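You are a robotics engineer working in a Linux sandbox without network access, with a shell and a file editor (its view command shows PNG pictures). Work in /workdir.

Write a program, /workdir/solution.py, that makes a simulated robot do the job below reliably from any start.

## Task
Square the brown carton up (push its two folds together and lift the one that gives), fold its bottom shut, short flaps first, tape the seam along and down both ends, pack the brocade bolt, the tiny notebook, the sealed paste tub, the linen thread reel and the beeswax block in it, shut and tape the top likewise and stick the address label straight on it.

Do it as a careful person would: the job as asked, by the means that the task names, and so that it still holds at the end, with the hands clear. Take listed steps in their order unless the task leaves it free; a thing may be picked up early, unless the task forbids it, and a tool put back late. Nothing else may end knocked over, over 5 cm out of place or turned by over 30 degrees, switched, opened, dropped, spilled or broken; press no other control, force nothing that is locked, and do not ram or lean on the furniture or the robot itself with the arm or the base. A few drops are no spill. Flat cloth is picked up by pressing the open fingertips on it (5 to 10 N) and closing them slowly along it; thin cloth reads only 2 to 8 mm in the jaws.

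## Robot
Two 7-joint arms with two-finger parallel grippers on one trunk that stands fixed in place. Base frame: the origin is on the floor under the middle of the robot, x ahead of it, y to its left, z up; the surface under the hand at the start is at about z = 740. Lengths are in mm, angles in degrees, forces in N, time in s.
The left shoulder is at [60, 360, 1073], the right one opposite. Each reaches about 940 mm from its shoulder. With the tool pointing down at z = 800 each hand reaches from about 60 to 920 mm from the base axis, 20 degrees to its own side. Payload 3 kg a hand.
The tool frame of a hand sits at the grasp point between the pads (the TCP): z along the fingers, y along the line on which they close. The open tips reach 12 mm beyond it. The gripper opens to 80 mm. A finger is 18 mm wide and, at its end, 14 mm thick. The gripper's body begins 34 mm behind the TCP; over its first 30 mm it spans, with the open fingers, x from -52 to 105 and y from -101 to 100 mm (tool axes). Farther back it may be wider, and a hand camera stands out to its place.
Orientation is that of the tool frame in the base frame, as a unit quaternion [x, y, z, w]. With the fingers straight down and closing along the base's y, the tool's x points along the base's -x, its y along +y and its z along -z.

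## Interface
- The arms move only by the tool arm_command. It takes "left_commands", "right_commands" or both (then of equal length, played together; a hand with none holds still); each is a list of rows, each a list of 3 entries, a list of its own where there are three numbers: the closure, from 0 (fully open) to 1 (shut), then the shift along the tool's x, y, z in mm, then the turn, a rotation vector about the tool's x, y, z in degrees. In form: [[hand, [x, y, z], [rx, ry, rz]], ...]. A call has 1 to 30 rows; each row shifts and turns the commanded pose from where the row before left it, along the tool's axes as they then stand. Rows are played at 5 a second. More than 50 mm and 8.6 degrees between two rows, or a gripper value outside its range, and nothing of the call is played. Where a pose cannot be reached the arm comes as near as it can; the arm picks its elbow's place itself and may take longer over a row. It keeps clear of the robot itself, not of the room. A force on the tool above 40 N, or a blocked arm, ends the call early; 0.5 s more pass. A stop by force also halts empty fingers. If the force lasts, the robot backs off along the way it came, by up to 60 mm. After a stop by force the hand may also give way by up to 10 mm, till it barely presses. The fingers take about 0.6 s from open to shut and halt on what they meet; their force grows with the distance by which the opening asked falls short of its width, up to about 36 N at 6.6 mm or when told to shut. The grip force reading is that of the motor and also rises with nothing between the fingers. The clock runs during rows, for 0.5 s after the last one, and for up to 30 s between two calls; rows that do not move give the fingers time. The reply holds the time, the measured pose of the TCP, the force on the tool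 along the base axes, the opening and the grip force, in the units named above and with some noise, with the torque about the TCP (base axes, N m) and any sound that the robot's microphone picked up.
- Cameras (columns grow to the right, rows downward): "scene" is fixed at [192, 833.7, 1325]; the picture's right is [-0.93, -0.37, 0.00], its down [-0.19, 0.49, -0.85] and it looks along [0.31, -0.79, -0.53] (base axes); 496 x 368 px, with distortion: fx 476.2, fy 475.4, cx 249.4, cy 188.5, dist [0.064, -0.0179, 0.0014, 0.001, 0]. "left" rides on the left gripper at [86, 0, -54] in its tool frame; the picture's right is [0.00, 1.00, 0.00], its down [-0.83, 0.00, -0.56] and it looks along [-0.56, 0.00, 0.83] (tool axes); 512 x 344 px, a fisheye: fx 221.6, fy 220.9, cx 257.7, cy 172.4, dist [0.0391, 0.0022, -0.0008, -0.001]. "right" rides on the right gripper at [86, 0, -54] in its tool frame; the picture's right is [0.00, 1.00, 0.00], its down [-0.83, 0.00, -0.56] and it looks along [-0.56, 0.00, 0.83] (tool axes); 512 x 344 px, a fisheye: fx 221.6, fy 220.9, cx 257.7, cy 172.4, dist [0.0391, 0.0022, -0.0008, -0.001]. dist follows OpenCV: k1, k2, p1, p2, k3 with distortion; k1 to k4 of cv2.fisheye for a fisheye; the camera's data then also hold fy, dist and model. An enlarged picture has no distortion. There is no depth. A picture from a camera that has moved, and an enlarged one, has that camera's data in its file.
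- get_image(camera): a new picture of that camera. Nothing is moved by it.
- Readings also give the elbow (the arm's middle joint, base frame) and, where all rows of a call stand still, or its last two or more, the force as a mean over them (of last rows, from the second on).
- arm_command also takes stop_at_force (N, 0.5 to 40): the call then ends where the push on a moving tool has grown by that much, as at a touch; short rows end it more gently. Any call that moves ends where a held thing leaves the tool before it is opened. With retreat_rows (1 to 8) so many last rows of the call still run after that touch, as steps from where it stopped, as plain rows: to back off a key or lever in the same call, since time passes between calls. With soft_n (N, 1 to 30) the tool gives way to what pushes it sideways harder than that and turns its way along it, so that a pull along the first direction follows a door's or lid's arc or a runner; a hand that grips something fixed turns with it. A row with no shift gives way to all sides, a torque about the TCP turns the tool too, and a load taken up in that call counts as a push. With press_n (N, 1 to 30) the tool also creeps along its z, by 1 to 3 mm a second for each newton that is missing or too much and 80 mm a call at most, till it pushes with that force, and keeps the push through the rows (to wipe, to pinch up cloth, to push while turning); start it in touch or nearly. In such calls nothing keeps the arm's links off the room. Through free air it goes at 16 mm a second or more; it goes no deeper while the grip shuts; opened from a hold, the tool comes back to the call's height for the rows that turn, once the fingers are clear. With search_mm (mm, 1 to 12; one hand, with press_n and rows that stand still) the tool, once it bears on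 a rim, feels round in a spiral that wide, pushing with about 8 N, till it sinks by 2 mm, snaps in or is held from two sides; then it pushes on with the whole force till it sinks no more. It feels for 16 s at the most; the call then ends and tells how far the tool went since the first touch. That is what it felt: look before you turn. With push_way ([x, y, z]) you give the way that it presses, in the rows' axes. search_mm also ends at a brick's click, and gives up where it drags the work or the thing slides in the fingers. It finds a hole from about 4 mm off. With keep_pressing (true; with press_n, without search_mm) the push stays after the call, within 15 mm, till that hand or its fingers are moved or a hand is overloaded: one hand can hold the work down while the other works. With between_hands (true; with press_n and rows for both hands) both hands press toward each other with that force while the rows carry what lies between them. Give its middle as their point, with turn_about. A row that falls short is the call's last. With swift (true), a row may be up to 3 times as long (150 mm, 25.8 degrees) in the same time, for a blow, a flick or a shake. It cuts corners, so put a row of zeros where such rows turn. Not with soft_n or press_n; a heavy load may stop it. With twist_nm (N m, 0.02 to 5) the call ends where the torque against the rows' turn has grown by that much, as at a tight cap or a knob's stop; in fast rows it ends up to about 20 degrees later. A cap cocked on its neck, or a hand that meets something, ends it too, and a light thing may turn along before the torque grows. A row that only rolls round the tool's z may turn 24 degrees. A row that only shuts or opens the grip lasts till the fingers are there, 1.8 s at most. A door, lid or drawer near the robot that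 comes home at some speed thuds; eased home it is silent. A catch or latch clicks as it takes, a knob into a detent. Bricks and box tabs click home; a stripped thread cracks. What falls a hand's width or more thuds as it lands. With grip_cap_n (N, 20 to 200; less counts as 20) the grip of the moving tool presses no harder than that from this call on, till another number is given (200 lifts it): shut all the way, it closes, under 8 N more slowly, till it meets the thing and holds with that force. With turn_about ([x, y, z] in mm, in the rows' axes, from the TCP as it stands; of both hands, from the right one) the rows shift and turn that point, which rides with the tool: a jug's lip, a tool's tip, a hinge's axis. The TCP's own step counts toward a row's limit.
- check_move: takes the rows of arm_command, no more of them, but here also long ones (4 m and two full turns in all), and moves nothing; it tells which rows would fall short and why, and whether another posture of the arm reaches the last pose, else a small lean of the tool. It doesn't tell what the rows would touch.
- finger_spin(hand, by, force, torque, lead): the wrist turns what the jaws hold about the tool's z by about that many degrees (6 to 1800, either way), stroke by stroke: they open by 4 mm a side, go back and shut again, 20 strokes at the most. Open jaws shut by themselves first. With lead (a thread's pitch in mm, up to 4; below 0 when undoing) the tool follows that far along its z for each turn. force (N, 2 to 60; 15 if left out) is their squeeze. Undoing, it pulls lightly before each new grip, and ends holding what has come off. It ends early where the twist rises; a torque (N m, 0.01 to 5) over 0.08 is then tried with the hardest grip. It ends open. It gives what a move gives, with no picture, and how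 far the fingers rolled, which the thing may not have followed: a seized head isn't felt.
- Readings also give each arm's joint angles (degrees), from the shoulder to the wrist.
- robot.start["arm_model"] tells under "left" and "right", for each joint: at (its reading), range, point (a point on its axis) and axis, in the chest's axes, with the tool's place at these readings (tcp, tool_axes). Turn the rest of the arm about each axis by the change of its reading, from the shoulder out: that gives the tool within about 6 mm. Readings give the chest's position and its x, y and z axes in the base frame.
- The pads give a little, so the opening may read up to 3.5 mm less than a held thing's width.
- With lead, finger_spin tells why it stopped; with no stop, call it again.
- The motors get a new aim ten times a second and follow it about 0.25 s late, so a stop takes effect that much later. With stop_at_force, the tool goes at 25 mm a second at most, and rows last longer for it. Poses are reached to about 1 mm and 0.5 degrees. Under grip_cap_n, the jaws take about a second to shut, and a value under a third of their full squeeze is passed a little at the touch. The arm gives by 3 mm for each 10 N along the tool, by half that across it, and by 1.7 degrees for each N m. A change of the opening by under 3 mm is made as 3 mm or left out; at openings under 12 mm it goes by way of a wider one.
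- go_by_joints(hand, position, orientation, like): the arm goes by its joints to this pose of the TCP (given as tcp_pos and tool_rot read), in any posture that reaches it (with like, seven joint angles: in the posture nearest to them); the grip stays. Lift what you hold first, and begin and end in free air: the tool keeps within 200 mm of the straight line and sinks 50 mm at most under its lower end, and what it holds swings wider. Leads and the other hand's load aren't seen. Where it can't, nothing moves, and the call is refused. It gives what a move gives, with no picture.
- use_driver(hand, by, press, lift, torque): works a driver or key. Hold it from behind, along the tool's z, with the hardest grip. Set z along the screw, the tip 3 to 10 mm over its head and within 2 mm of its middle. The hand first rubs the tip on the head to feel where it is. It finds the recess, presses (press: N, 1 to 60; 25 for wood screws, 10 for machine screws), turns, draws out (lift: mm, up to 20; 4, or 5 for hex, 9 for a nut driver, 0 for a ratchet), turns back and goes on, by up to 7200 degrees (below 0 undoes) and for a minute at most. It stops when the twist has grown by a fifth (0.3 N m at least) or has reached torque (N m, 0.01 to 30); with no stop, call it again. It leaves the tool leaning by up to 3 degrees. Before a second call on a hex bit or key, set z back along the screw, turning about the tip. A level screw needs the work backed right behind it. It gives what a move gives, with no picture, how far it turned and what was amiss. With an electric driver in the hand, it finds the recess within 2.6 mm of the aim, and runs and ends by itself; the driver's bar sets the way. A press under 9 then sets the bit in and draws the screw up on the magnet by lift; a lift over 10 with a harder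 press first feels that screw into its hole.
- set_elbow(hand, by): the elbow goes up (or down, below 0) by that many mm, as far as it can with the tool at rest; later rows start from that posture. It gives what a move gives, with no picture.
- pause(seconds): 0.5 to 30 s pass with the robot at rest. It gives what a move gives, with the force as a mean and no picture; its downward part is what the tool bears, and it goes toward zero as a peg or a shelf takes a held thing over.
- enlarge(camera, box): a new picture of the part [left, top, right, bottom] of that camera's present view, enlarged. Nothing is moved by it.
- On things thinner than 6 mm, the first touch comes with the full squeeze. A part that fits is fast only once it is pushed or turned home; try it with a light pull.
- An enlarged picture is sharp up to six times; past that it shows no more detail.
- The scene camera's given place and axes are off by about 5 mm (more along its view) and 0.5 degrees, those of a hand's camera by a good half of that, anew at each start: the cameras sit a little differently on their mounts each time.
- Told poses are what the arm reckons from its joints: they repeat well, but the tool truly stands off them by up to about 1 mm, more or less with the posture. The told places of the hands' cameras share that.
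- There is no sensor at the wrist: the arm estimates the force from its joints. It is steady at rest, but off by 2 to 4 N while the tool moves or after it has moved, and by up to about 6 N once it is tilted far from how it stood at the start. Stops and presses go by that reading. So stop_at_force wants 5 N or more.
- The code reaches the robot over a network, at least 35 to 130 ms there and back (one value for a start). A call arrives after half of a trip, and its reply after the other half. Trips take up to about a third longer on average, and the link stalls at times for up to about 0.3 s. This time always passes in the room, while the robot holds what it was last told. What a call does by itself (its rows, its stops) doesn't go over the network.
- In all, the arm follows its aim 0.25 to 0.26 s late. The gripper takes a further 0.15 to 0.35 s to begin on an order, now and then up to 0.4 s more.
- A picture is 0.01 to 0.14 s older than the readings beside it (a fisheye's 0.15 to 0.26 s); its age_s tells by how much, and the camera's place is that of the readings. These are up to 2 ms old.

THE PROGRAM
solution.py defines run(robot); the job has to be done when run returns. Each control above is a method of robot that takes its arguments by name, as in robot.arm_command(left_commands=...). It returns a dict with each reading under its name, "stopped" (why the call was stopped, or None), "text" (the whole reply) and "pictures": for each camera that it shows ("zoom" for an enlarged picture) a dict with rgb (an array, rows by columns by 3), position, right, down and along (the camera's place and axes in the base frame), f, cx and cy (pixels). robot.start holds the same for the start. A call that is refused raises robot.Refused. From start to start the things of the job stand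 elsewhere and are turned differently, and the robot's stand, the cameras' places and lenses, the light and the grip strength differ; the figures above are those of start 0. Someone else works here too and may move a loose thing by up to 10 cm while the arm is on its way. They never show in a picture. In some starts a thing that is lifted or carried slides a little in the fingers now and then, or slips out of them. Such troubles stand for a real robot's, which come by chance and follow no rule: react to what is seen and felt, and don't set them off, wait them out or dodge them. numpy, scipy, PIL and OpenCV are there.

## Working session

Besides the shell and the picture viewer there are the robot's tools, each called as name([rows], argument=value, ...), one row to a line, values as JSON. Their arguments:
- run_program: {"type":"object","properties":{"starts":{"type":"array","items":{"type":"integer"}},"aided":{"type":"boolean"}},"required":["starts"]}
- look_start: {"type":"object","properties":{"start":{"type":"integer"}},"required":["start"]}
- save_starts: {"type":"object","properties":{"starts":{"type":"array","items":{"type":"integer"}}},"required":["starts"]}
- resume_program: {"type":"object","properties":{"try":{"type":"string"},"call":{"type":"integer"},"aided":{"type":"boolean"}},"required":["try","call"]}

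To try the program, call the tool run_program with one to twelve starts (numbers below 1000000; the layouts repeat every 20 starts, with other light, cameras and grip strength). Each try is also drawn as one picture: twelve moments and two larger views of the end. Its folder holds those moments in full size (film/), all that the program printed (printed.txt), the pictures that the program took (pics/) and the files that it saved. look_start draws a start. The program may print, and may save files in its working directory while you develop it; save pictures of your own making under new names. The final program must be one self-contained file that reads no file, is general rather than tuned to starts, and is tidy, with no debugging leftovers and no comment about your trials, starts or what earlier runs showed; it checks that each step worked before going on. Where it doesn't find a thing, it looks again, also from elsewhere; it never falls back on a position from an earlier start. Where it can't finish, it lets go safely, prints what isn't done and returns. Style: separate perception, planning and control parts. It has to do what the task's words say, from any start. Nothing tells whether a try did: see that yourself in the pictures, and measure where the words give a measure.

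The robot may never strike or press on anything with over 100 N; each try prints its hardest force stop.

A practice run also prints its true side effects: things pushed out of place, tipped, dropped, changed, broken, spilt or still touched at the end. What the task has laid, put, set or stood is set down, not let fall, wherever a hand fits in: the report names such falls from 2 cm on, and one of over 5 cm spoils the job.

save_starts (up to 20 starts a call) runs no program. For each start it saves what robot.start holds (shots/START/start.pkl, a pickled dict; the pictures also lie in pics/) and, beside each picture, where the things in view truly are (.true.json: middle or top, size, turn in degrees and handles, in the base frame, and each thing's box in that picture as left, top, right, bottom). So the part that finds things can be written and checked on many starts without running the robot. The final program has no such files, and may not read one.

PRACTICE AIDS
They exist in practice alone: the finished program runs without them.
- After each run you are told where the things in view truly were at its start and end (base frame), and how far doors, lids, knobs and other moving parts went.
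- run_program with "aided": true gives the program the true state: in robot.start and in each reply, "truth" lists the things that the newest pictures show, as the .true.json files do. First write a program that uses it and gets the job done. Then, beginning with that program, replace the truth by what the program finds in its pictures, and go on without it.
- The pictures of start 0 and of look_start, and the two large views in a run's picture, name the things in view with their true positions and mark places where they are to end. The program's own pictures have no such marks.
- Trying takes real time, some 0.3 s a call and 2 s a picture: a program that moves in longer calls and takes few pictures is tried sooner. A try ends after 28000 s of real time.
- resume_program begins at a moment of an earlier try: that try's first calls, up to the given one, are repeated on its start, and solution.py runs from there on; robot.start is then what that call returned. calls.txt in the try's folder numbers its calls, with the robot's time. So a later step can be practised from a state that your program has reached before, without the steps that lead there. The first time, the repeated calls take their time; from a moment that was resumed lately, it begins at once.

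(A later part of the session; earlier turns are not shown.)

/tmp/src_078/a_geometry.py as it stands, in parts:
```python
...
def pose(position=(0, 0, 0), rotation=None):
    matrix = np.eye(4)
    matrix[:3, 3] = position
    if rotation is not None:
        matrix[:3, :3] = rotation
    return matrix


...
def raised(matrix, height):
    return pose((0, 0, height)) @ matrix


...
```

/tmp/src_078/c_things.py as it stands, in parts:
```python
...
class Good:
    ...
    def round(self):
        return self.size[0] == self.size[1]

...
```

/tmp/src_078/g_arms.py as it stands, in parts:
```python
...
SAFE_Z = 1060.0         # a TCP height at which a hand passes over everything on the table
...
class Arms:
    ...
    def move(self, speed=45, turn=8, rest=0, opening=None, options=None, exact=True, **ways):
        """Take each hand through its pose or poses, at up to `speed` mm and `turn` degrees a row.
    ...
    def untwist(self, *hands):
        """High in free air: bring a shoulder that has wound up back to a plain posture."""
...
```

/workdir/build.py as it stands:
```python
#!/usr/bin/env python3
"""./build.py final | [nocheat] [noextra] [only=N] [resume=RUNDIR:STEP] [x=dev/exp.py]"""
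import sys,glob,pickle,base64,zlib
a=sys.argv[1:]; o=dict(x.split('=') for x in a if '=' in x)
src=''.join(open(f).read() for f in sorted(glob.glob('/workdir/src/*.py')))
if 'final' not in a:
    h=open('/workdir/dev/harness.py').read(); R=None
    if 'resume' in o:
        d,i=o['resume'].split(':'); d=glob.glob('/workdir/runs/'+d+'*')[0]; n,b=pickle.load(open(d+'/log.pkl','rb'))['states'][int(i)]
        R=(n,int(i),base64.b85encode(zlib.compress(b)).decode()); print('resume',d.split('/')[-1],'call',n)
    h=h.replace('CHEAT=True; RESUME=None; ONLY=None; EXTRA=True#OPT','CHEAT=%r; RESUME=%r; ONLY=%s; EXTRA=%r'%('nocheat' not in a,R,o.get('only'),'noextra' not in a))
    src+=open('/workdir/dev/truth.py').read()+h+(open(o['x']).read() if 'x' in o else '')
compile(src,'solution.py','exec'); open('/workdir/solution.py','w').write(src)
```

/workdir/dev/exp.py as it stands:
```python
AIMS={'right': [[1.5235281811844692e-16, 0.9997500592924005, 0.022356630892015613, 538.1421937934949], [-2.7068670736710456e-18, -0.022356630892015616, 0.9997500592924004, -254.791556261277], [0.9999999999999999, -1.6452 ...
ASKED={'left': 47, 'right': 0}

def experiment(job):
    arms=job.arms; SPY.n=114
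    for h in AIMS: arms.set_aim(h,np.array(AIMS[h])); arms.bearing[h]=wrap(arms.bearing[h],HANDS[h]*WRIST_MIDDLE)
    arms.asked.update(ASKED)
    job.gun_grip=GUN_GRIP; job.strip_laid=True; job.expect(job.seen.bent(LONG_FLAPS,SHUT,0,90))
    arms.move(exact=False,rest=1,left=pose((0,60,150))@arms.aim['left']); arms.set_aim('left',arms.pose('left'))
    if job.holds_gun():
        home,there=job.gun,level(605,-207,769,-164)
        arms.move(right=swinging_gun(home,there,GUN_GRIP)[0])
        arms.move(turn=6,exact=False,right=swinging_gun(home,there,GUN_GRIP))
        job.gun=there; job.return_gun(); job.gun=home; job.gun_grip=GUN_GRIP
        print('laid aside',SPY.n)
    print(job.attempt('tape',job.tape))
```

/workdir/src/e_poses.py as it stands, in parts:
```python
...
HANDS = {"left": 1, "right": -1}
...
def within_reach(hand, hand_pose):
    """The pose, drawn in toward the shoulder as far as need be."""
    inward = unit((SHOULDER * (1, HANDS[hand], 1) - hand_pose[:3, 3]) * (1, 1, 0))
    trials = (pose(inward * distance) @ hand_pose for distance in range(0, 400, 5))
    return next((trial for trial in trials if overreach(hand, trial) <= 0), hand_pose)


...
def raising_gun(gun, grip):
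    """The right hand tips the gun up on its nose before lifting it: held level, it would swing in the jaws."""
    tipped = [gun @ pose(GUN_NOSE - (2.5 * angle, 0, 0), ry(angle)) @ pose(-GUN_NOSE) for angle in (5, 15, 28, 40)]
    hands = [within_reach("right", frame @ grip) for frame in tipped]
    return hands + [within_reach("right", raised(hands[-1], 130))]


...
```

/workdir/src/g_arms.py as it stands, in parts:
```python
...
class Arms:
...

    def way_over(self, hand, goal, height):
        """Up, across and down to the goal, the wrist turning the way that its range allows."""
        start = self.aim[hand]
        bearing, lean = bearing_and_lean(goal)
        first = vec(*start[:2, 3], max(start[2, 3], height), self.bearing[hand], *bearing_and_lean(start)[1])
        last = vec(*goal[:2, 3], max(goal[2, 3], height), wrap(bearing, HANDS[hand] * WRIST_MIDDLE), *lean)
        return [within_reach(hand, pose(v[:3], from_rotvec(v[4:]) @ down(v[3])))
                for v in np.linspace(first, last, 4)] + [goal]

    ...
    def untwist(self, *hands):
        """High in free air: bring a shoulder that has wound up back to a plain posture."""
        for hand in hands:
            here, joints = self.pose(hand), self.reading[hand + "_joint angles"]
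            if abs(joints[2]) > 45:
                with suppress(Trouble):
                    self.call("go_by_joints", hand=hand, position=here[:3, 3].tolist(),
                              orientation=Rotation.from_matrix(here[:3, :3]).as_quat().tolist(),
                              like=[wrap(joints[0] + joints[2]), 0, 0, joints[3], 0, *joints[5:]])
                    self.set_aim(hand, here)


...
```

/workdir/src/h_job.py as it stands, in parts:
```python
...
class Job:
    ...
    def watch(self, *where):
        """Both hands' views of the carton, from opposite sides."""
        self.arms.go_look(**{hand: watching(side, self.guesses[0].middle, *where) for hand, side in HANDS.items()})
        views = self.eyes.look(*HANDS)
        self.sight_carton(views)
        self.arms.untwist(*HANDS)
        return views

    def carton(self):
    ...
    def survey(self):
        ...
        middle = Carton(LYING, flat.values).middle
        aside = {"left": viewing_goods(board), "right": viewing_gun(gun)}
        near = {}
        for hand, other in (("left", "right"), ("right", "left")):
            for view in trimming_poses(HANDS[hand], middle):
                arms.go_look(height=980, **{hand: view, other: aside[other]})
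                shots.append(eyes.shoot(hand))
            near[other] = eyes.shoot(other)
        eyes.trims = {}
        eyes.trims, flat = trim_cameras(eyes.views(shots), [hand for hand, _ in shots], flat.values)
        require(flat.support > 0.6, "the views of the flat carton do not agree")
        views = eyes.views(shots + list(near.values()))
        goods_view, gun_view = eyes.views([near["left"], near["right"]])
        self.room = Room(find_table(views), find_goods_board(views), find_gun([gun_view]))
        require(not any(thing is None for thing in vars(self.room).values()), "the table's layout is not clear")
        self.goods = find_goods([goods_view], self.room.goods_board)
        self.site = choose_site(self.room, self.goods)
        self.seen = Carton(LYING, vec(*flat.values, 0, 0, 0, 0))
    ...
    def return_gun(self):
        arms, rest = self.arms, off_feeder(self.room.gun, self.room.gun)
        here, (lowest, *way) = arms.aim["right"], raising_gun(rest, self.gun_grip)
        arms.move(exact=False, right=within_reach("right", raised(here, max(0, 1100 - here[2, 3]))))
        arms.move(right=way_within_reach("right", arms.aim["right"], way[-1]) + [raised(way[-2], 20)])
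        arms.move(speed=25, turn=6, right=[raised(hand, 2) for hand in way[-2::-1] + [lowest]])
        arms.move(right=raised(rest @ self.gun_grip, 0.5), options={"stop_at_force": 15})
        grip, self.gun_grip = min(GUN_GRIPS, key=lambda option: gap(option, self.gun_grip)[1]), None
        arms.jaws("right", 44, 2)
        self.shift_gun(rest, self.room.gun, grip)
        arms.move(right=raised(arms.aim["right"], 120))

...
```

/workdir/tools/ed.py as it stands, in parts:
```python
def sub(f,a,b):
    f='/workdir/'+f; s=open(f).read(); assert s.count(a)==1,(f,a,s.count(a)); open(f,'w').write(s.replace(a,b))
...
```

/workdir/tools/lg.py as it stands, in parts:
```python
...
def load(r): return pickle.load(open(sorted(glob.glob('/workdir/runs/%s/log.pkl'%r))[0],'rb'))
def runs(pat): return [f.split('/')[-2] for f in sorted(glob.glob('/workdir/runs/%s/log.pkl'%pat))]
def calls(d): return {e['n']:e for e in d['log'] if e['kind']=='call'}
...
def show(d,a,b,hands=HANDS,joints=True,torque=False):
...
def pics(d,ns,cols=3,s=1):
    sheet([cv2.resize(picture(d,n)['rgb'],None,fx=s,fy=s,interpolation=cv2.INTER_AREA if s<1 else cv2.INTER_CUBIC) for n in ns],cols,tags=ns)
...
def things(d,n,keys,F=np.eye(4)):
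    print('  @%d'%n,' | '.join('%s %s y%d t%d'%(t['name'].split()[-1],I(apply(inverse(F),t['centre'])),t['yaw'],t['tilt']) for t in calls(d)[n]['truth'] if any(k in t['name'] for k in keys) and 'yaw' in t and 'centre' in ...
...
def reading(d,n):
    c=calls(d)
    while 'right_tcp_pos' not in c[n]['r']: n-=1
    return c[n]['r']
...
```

```bash
cd /workdir; grep -n "^def \|^class \|^[A-Z_]* = " src/e_poses.py | sed -n 1,200p | cut -c1-150; echo; sed -n '/^class Stowage/,/^def viewing_label/p' src/e_poses.py | head -150
```

```text
8:HANDS = {"left": 1, "right": -1}
9:TIP = (0, 0, 12)                        # the fingers' end in the tool frame
10:FRONT_TIP = (9, 0, 12)                  # its edge on the camera's side
11:CAMERA = vec(86, 0, -54)
12:CAMERA_TILT = 34.1
14:FOLDED_ARM = 530                        # by how much the elbow can shorten that
15:WRIST = (88, 207)                       # off the tool's axis, and behind the TCP
16:WRIST_RADIUS = 52
17:WRIST_MIDDLE = 96                       # the left hand's bearing in the middle of its wrist's range
20:def down(bearing):
25:def overreach(hand, hand_pose):
31:def left_wrist_axis(hand_pose):
38:def within_reach(hand, hand_pose):
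45:def way_within_reach(hand, start, end):
50:def both(hand_pose, *steps):
55:def looking(target, distance, direction, bearing, above=12):
61:def survey_pose(side, x=400):
65:def trimming_poses(side, target):
71:def viewing_goods(board, distance=340):
75:def watching(side, target, bearing=55, height=430):
85:PARTED = 13                             # the angle at which the walls come to rest once they have been parted
88:def lifting_fold(angle):
93:def on_flat_carton(side, flat, height):
99:def on_low_fold(flat, push, height=1.5):
104:def drawn_aside(flat, start, angle):
109:def off_rising_wall(flat, angle, push=0):
116:def on_lifting_fold(flat, angle, push, height=2.5):
123:def over_lifting_fold(flat, angle, push, height):
132:class Roll:
158:STAND_UP = Roll(OUTER_LENGTH, (OUTER_WIDTH, BOTTOM_UP - 1), 75, (-20, 47), 35)
159:TIP_OVER = Roll(OUTER_WIDTH, (BOTTOM_UP + 0.5, ON_END), 65, (-45, 20), 40)
160:SET_UPRIGHT = Roll(OUTER_WIDTH, (ON_END, UPRIGHT + 2), 60, (-28, 45), 80)
163:def crosswise(site):
167:def on_standing_flap(site, height):
174:def at_short_flap(side, site, middle, x, height):
179:def at_long_flap_edge(side, site, middle, angle, push):
185:def on_long_flap(side, site, middle, x, angle, push, rotation, tips):
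193:def creasing(side, site, middle, angle, push=0):
198:def spreading(side, site, angle, radius=56, rise=0):
205:ASTRIDE_OPENING = 47
208:def astride(site, middle, angle, push=0):
213:def on_right_flap(site, middle, angle, push=0):
219:def beside_seam(site, middle, height):
226:GUN_GRIP = pose(HANDLE_GRIP, down(180))         # the right hand in the gun's frame
227:GUN_GRIPS = (GUN_GRIP, pose(HANDLE_GRIP, down(0)))  # the second will do to carry it, but not to tape
229:AT_WALL = OUTER_LENGTH + 10                     # the roller's middle, pressing lightly on an end wall
231:TAIL = 56                                       # how far the tape is to reach down each end
232:BEHIND_CARTON = ((155, 25), (134, -TAIL - 12))  # the roller's way to the tape's beginning
235:def taping(site, middle, x, height, pitch, yaw=0, y=0):
241:def off_feeder(gun, board):
247:def raising_gun(gun, grip):
254:def swinging_gun(start, end, grip):
261:def viewing_gun(gun):
267:LABEL_ON_GUN = pose((-10, -153.7, LABEL_Z - GUN_Z))
268:LABEL_ON_LID = pose((0, -HALF_WIDTH / 2, UPRIGHT + LID))
269:LABEL_SETTLING = vec(-1.3, -1.4, 1.9)   # its shift and turn about the corner as its droop flattens out
272:def on_label(label, slope, height=0, back=0, roll=0):
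278:def held_corner(label, slope, height, roll):
283:def allowing_for(place, slip):
289:def viewing_label(label):
293:def pressing_label(label, x, y, height):
300:class Grip:
312:class Stowage:
343:FLOOR = 6.5
344:OVER_RIM = UPRIGHT + LONG_HINGE - 0.5 - 34      # TCP height at which the hand's body meets the rim
345:SPREAD_FLAP = pose((0, HALF_WIDTH + FLAP / 2, UPRIGHT + LONG_HINGE + 1))
348:STOWAGES = (Stowage(BOLT, pose((48, -17, OVER_RIM + 3), down(180)), 16, (0, 180), offset=58, tilts=(19, 10, 0)),
355:def over_other_pile(release):

class Stowage:
    good: Good
    release: np.ndarray     # as a Grip's, for the first of the tilts
    depth: float            # of the fingertips below the good's top
    turns: tuple            # the turns of the grip about the good that will do
    offset: float = 0.0     # of the grip from the good's middle
    tilts: tuple = (0,)

    def grips(self, frame):
        """The ways to take the good that lies at `frame`, with each finger passing it widely or closely."""
        height = self.good.size[2] / 2 + TIP[2] - self.depth
        for turn, tilt, gap_left, gap_right in product(self.turns, self.tilts, (13, 3.5), (13, 3.5)):
            width, less = self.good.size[0 if turn % 180 == 90 else 1], self.tilts[0] - tilt
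            hand = pose((self.offset, (gap_left - gap_right) / 2, height), ry(tilt) @ down(180))
            yield Grip(frame @ turned(rz(turn)) @ hand, width, width + gap_left + gap_right,
                       raised(self.release @ turned(ry(-less)), less / 2.5))

    def lying_as(self, good):
        """This stowage for the same thing, however it lies."""
        if good is self.good:
            return self
        depth = good.size[2] / 2 + 7
        release = raised(self.release, (good.size[2] - depth) - (self.good.size[2] - self.depth))
        return replace(self, good=good, release=release, depth=depth, turns=ALL_ROUND if good.round else FOUR_WAYS)

    @property
    def highest(self):
        """The hand's height at which the good only just stays under the flaps."""
        return TABLE_Z + UPRIGHT + SHORT_HINGE - BOARD - self.depth + TIP[2]


FLOOR = 6.5
OVER_RIM = UPRIGHT + LONG_HINGE - 0.5 - 34      # TCP height at which the hand's body meets the rim
SPREAD_FLAP = pose((0, HALF_WIDTH + FLAP / 2, UPRIGHT + LONG_HINGE + 1))
ALL_ROUND, FOUR_WAYS = tuple(range(0, 360, 30)), (0, 90, 180, 270)
LEFT_PILE, RIGHT_PILE = 44, -22                 # y of the two piles of goods in the carton
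STOWAGES = (Stowage(BOLT, pose((48, -17, OVER_RIM + 3), down(180)), 16, (0, 180), offset=58, tilts=(19, 10, 0)),
            Stowage(NOTEBOOK, pose((0, RIGHT_PILE, FLOOR + 56), down(90)), 14.5, (0, 180), offset=-4),
            Stowage(TUB, pose((0, LEFT_PILE, FLOOR + 37), rx(15) @ down(90)), 19, ALL_ROUND, tilts=(15,)),
            Stowage(REEL, pose((0, LEFT_PILE, FLOOR + 70), down(90)), 19, ALL_ROUND),
            Stowage(WAX, pose((0, RIGHT_PILE, FLOOR + 59), down(90)), 16, FOUR_WAYS))


def over_other_pile(release):
    """Where to set a good down, as deep as the hand gets, if its own pile is too high."""
    return pose((0, RIGHT_PILE if release[1, 3] > 0 else LEFT_PILE, FLOOR + 56), release[:3, :3])
```

```bash
cd /workdir; grep -h -i "let fall\|fell\|dropped" runs/079_*/*.txt runs/081_*/*.txt runs/078_*/*.txt | head -20; ls runs/081_start309 runs/079_start301; grep -n "^GOODS" -B22 -A16 src/c_things.py
```

```text
Trouble while trying to tape its bottom: the right hand fell short
Trouble while trying to tape its bottom: the right hand fell short
Trouble while trying to tape its bottom: the right hand fell short
Trouble while trying to square the carton up: the left and right hand fell short
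runs/079_start301:
calls.txt
film
film.png
pics
printed.txt
solution.py

runs/081_start309:
calls.txt
film
film.png
log.pkl
pics
printed.txt
solution.py
191-def notebook_like(rgb):
192-    return np.clip(-brownness(rgb) / 0.12 - 0.2, 0, 1)
193-
194-
195-def tub_like(rgb):
196-    return np.clip(np.log(rgb[..., 1] / 100 + 0.1), -0.3, 0.8) * (brownness(rgb) < 0.11) + np.clip(
197-        (greenness(rgb) - 0.08) * 10, 0, 1)
198-
199-
200-def reel_like(rgb):
201-    return np.clip(np.log(rgb[..., 0] / 100 + 0.1) + 1, 0, 2) * likeness(rgb, -0.09, 0.21, 0.1, 0.11)
202-
203-
204-def wax_like(rgb):
205-    return np.clip((brownness(rgb) - 0.25) * 10, 0, 1) * (greenness(rgb) > -0.22)
206-
207-
208-BOLT = Good("brocade bolt", (150, 46, 24), block(-74, 74, -22.5, 22.5, -4, 5, 4.0), bolt_like, 0.14, 9, 10.5)
209-NOTEBOOK = Good("tiny notebook", (78, 54, 18), block(-38.5, 38.5, -26.5, 26.5, -9, 9, 4.0), notebook_like, 0.35)
210-TUB = Good("sealed paste tub", (48, 48, 38), drum(19.5, 18.5, 19, 3.0), tub_like, 0.3)
211-REEL = Good("linen thread reel", (36, 36, 38), drum(18, 17.5, 19, 3.0), reel_like, 0.37, 0)
212-WAX = Good("beeswax block", (50, 34, 20), block(-24.5, 24.5, -16.5, 16.5, 9, 9.5, 4.0), wax_like, 0.35)
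213:GOODS = (NOTEBOOK, WAX, TUB, BOLT, REEL)        # the plainest to see come first
214-TOPPLED = (Good(WAX.name, (50, 20, 34), block(-24.5, 24.5, -9.5, 9.5, -17, 17, 4.0), wax_like, 0.15),
215-           Good(TUB.name, (46, 46, 38), drum(23, -19, 19, 3.0), tub_like, 0.2),
216-           Good(TUB.name, (38, 48, 48), block(-19, 19, -23, 23, -6, 10, 4.0), tub_like, 0.1),
217-           Good(REEL.name, (37, 36, 36), block(-16, 16, -16, 16, 2, 8, 3.0), red_like, 0.08, 0))
218-
219-
220-def find_good(views, good, middle, reach, others=(), floor=BOARD_Z):
221-    """The frame at the middle of a good that lies within `reach` of `middle`, or None."""
222-    length, width, height = good.size
223-    views = [view.evened(vec(*middle, floor)) for view in views]
224-    top = TopView(views, floor + height, middle, (reach, reach), 2.0)
225-    yaws = [0] if good.round else np.arange(-90, 90, 4)
226-    feature = top.morph(good.look(top.rgb) * top.seen, cv2.MORPH_CLOSE, good.pattern)
227-    feature = top.morph(feature, cv2.MORPH_TOPHAT, width / 2 + 12)
228-    best, merit = None, good.least
229-    for x, y, yaw, score in top.scan(feature, good.coloured, math.hypot(length, width) / 2, yaws, 7, 5):
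--
261-@dataclass
262-class Table:
263-    front: float        # x of its front edge
264-    across: np.ndarray  # values of y, and for each the x at which the leaflet or the wall begins
265-    back: np.ndarray
266-
267-    def open_to(self, y):
268-        return np.interp(y, self.across, self.back)
269-
270-
271-def find_table(views):
272-    top = TopView(views, TABLE_Z, (700, 0), (540, 480))
273-    green = top.morph(top.seen & (greenness(top.rgb) > 0.027), cv2.MORPH_OPEN, 10) > 0
274-    if green.any(0).mean() < 0.6:
275-        return None
276-    x, y = top.points[:, 0, 0], top.points[0, :, 1]
277-    front = float(np.percentile(x[green.argmax(0)][green.any(0)], 30))
278-    back = np.where(green, x[:, None], 0).max(0)
279-    back = np.where(back > front + 380, back, x[-1])
280-    return Table(front, y, minimum_filter1d(median_filter(back, 15), 15))
281-
282-
283:GOODS_BOARD_HALF = (170.0, 110.0)
284-
285-
286-def find_goods_board(views):
287-    """The frame on top of the goods' board, with x along its length, or None."""
288-    top = TopView(views, BOARD_Z, (650, 350), (420, 360), 4.0)
289-    wood = np.clip((0.02 - greenness(top.rgb)) * 14, 0, 1) * (1 - card_like(top.rgb))
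290-    x, y, yaw, score = top.scan(wood, oblong(*GOODS_BOARD_HALF), 205, np.arange(-90, 90, 3), 12)[0]
291-    half_x, half_y = GOODS_BOARD_HALF
292-    found = fit(views, lambda v: [(block(-half_x, half_x, -half_y, half_y, -6, 0), level(*v))],
293-                (x, y, BOARD_Z, yaw), (10, 10, 0, 5), (5, 3, 2), brown=True)
294-    return level(*found.values) if score > 0.25 else None
295-
296-
```

```bash
cd /workdir; cat tools/ed.py; python3 - <<'EOF'
exec(open('tools/ed.py').read())
sub(G,'''        """High in free air: bring a shoulder that has wound up back to a plain posture."""
        for hand in hands:
            here, joints = self.pose(hand), self.reading[hand + "_joint angles"]
            if abs(joints[2]) > 45:
                with suppress(Trouble):''','''        """Bring a shoulder that has wound up back to a plain posture, high in free air."""
        for hand in hands:
            if abs(self.reading[hand + "_joint angles"][2]) > 45:
                self.rise(hand, SAFE_Z)
                here, joints = self.pose(hand), self.reading[hand + "_joint angles"]
                with suppress(Trouble):''')
sub(G,'''    def way_over(self, hand, goal, height):''','''    def rise(self, hand, height):
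        """Take a hand that is lower straight up to this height, as far as it reaches."""
        here = self.aim[hand]
        if here[2, 3] < height - 1:
            self.move(rest=1, exact=False, **{hand: within_reach(hand, raised(here, height - here[2, 3]))})

    def way_over(self, hand, goal, height):''')
sub(H,'''        here, (lowest, *way) = arms.aim["right"], raising_gun(rest, self.gun_grip)
        arms.move(exact=False, right=within_reach("right", raised(here, max(0, 1100 - here[2, 3]))))
''','''        lowest, *way = raising_gun(rest, self.gun_grip)
        arms.rise("right", 1100)
''')
sub(H,'''        eyes.trims = {}
        eyes.trims, flat''','''        arms.untwist(*HANDS)
        eyes.trims = {}
        eyes.trims, flat''')
EOF
python3 tools/lint.py; python3 - <<'EOF'
exec(open('/workdir/tools/lg.py').read())
for r in runs('078_*')+runs('081_*')+runs('070_*'):
    d=load(r); c=calls(d)
    ns=[e['n'] for e in d['log'] if e['kind']=='say' and e['text'].startswith('STEP 1 ')]
    rr=reading(d,ns[0])
    print(r,[round(rr[h+'_joint angles'][2]) for h in HANDS],[ (n,[round(reading(d,n-1)[h+'_tcp_pos'][2]) for h in HANDS]) for n in c if c[n]['name']=='go_by_joints'])
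EOF
```

```text
def sub(f,a,b):
    f='/workdir/'+f; s=open(f).read(); assert s.count(a)==1,(f,a,s.count(a)); open(f,'w').write(s.replace(a,b))
def between(f,a,b,new):
    f='/workdir/'+f; s=open(f).read(); assert s.count(a)==1,(f,a,s.count(a)); i=s.index(a); j=s.index(b,i+1) if b else len(s); open(f,'w').write(s[:i]+new+s[j:])
A,B,C,D,E_,F,G,H=['src/%s.py'%n for n in 'a_geometry b_fitting c_things d_carton e_poses f_site g_arms h_job'.split()]
once: []
undefined: {'refusal'}
long: [] 3 blanks: [] lines 2356
078_start232 [16, 8] [(53, [1149, 1149]), (154, [1139, 1139])]
078_start237 [10, 12] [(152, [1139, 1139]), (232, [856, 1014]), (273, [1032, 1034])]
078_start238 [20, 12] [(137, [1138, 1138]), (204, [1139, 1139]), (214, [1139, 1139])]
078_start239 [22, 15] [(43, [1140, 1142]), (157, [1138, 1138]), (165, [1139, 1139]), (237, [1138, 1138]), (323, [1139, 1138])]
078_start240 [17, 5] [(204, [1138, 1138]), (225, [857, 1014])]
078_start242 [-27, 13] [(60, [1149, 1149]), (144, [1139, 1139]), (205, [1138, 1139]), (226, [857, 1013])]
078_start246 [20, 6] [(145, [1139, 1138]), (153, [1138, 1138]), (217, [1139, 1139]), (227, [1139, 1139]), (239, [857, 1014]), (280, [1032, 1033])]
078_start256 [49, 25] [(56, [1141, 1142]), (225, [1138, 1139])]
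081_start309 [14, 25] [(56, [1140, 1142]), (82, [1149, 1149]), (253, [1138, 1138])]
081_start325 [16, 22] [(69, [1149, 1149]), (262, [1138, 1139])]
081_start329 [8, 23] [(69, [1148, 1149]), (213, [1138, 1138])]
081_start349 [111, 21] [(28, [1133, 1134]), (98, [1149, 1149]), (242, [1138, 1139])]
070_start224 [21, 0] [(43, [1141, 1141]), (65, [1148, 1149]), (165, [1139, 1139]), (269, [856, 1014]), (310, [1033, 1033])]
070_start225 [5, 16] [(69, [1149, 1149]), (214, [1138, 1138])]
070_start232 [16, 8] [(43, [1140, 1141]), (54, [1141, 1141]), (160, [1148, 1147]), (177, [1138, 1138]), (302, [1032, 1038])]
070_start233 [24, 8] [(44, [1141, 1142]), (153, [1138, 1138]), (273, [1032, 1032])]
070_start234 [13, 8] [(136, [1146, 1146]), (232, [1138, 1138])]
070_start237 [10, 12] [(153, [1138, 1138])]
```

```bash
cd /workdir; python3 - <<'EOF'
exec(open('/workdir/tools/lg.py').read())
d=load('081_start309')
show(d,168,200,['left'],False)
c=calls(d)
ns=[n for n in range(168,200) if n in c and c[n]['name']=='get_image']
for n in ns: things(d,n,['bolt','wax'])
pics(d,ns[:9],3,0.9)
EOF
```

```text
#169 t429 |L 698 358 1010 e(0 0 0;0) F(2 0 0) o71.8 
#171 t437 |L 728 345 801 e(0 0 0;0) F(1 0 -2) o71.8 
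#173 t439 |L 728 345 801 e(0 0 0;0) F(1 0 -2) o62.6 
#174 t441 |L 729 344 766 e(0 0 0;0) F(2 1 1) o62.6 
#175 t443 |L 729 344 766 e(0 0 0;0) F(2 0 1) o46.2 
#176 t445 |L 728 344 978 e(86 330 16;68) F(0 -1 -2) o25.2 
#177 t446 |L 728 344 978 e(0 0 0;0) F(0 0 0) o0.0 
    withdraw
#179 t448 
#180 t450 |L 734 353 1060 e(0 0 0;0) F(2 0 -2) o0.0 
#181 t453 |L 698 358 1010 e(0 0 0;0) F(1 2 2) o0.0 
    beeswax block off None
    brocade bolt off [  3  -2 -11  -4]
#183 t463 |L 784 375 801 e(0 0 0;0) F(2 0 -1) o72.1 
    brocade bolt off [ -2   1 -11   2]
    follow brocade bolt [ -2.4   1.1 -11. ]
#185 t466 |L 775 382 766 e(0 0 0;0) F(2 -1 -2) o72.1 
#186 t467 |L 775 382 766 e(0 0 0;0) F(2 0 -1) o45.8 
#187 t473 |L 642 13 962 e(0 0 0;0) F(1 0 -1) o45.8 
#189 t476 |L 642 12 858 e(0 0 0;0) F(0 1 -2) o45.8 
#190 t478 |L 643 12 813 e(0 0 0;0) F(1 0 -1) o45.8 
#191 t480 |L 642 13 813 e(-1 0 0;0) F(-1 0 1) o52.8 
#192 t482 |L 642 12 1010 e(-1 0 0;0) F(2 0 -3) o52.8 
    STEP 10 pack the tiny notebook
#193 t488 |L 612 304 797 e(0 0 1;0) F(1 -1 -2) o80.1 
#195 t490 |L 613 303 762 e(1 0 0;0) F(1 1 0) o80.1 
#196 t492 |L 613 304 762 e(1 0 0;0) F(1 -1 -1) o53.5 
#197 t498 |L 595 18 952 e(0 0 0;0) F(1 0 -2) o53.5 
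#199 t501 |L 593 18 860 e(0 0 1;0) F(1 0 -1) o53.5 
#200 t504 |L 593 19 803 e(0 0 0;0) F(1 -1 1) o53.5 
  @168 bolt 690 300 758 y144 t0 | block 791 396 756 y152 t0
  @170 bolt 690 300 758 y144 t0 | block 791 396 756 y152 t0
  @172 bolt 690 300 758 y144 t0 | block 791 396 756 y152 t0
  @178 bolt 742 335 769 y141 t8 | block 792 397 756 y152 t0
  @182 bolt 742 335 769 y141 t8 | block 792 397 756 y152 t0
  @184 bolt 742 335 769 y141 t8 | block 792 397 756 y152 t0
  @188 bolt 588 25 946 y78 t27 | block 789 400 756 y153 t0
  @194 bolt 593 24 760 y77 t0
  @198 bolt 593 24 760 y77 t0
```

View /tmp/m.png

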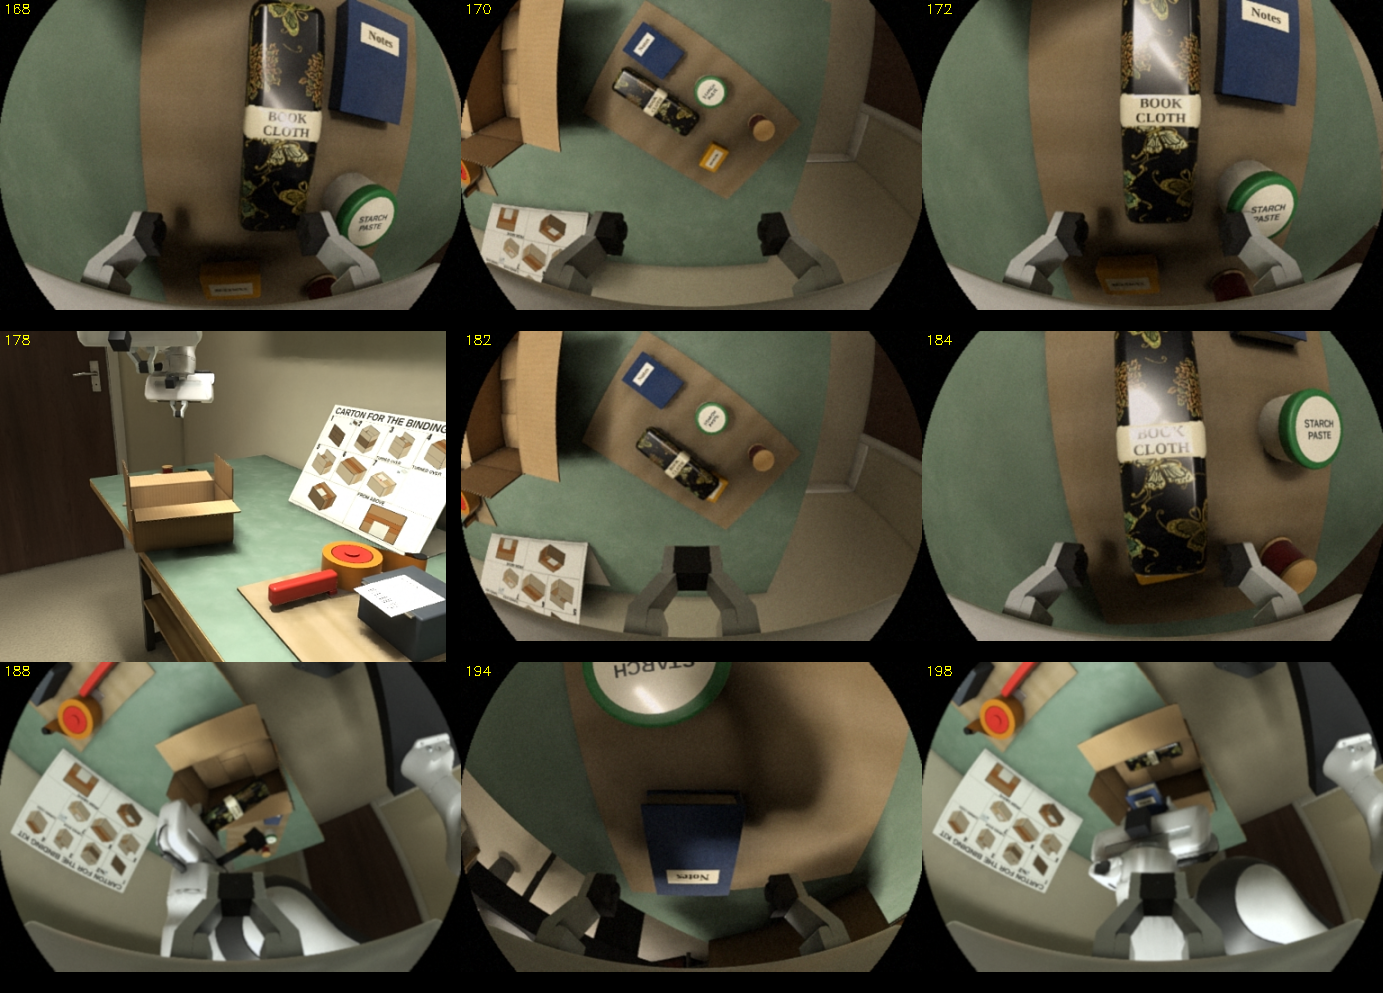

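```bash
cd /workdir; python3 tools/dry20.py 0 9 2>&1 | tail -5; ./build.py final; cp solution.py /tmp/final_082.py; rm -rf /tmp/src_082; cp -r src /tmp/src_082; wc solution.py
```

```text
0 (front 301 site 464 23): 
9 (front 502 site 602 48): [7 hull -3 l 664 146 817] 
  2355  14122 115877 solution.py
```

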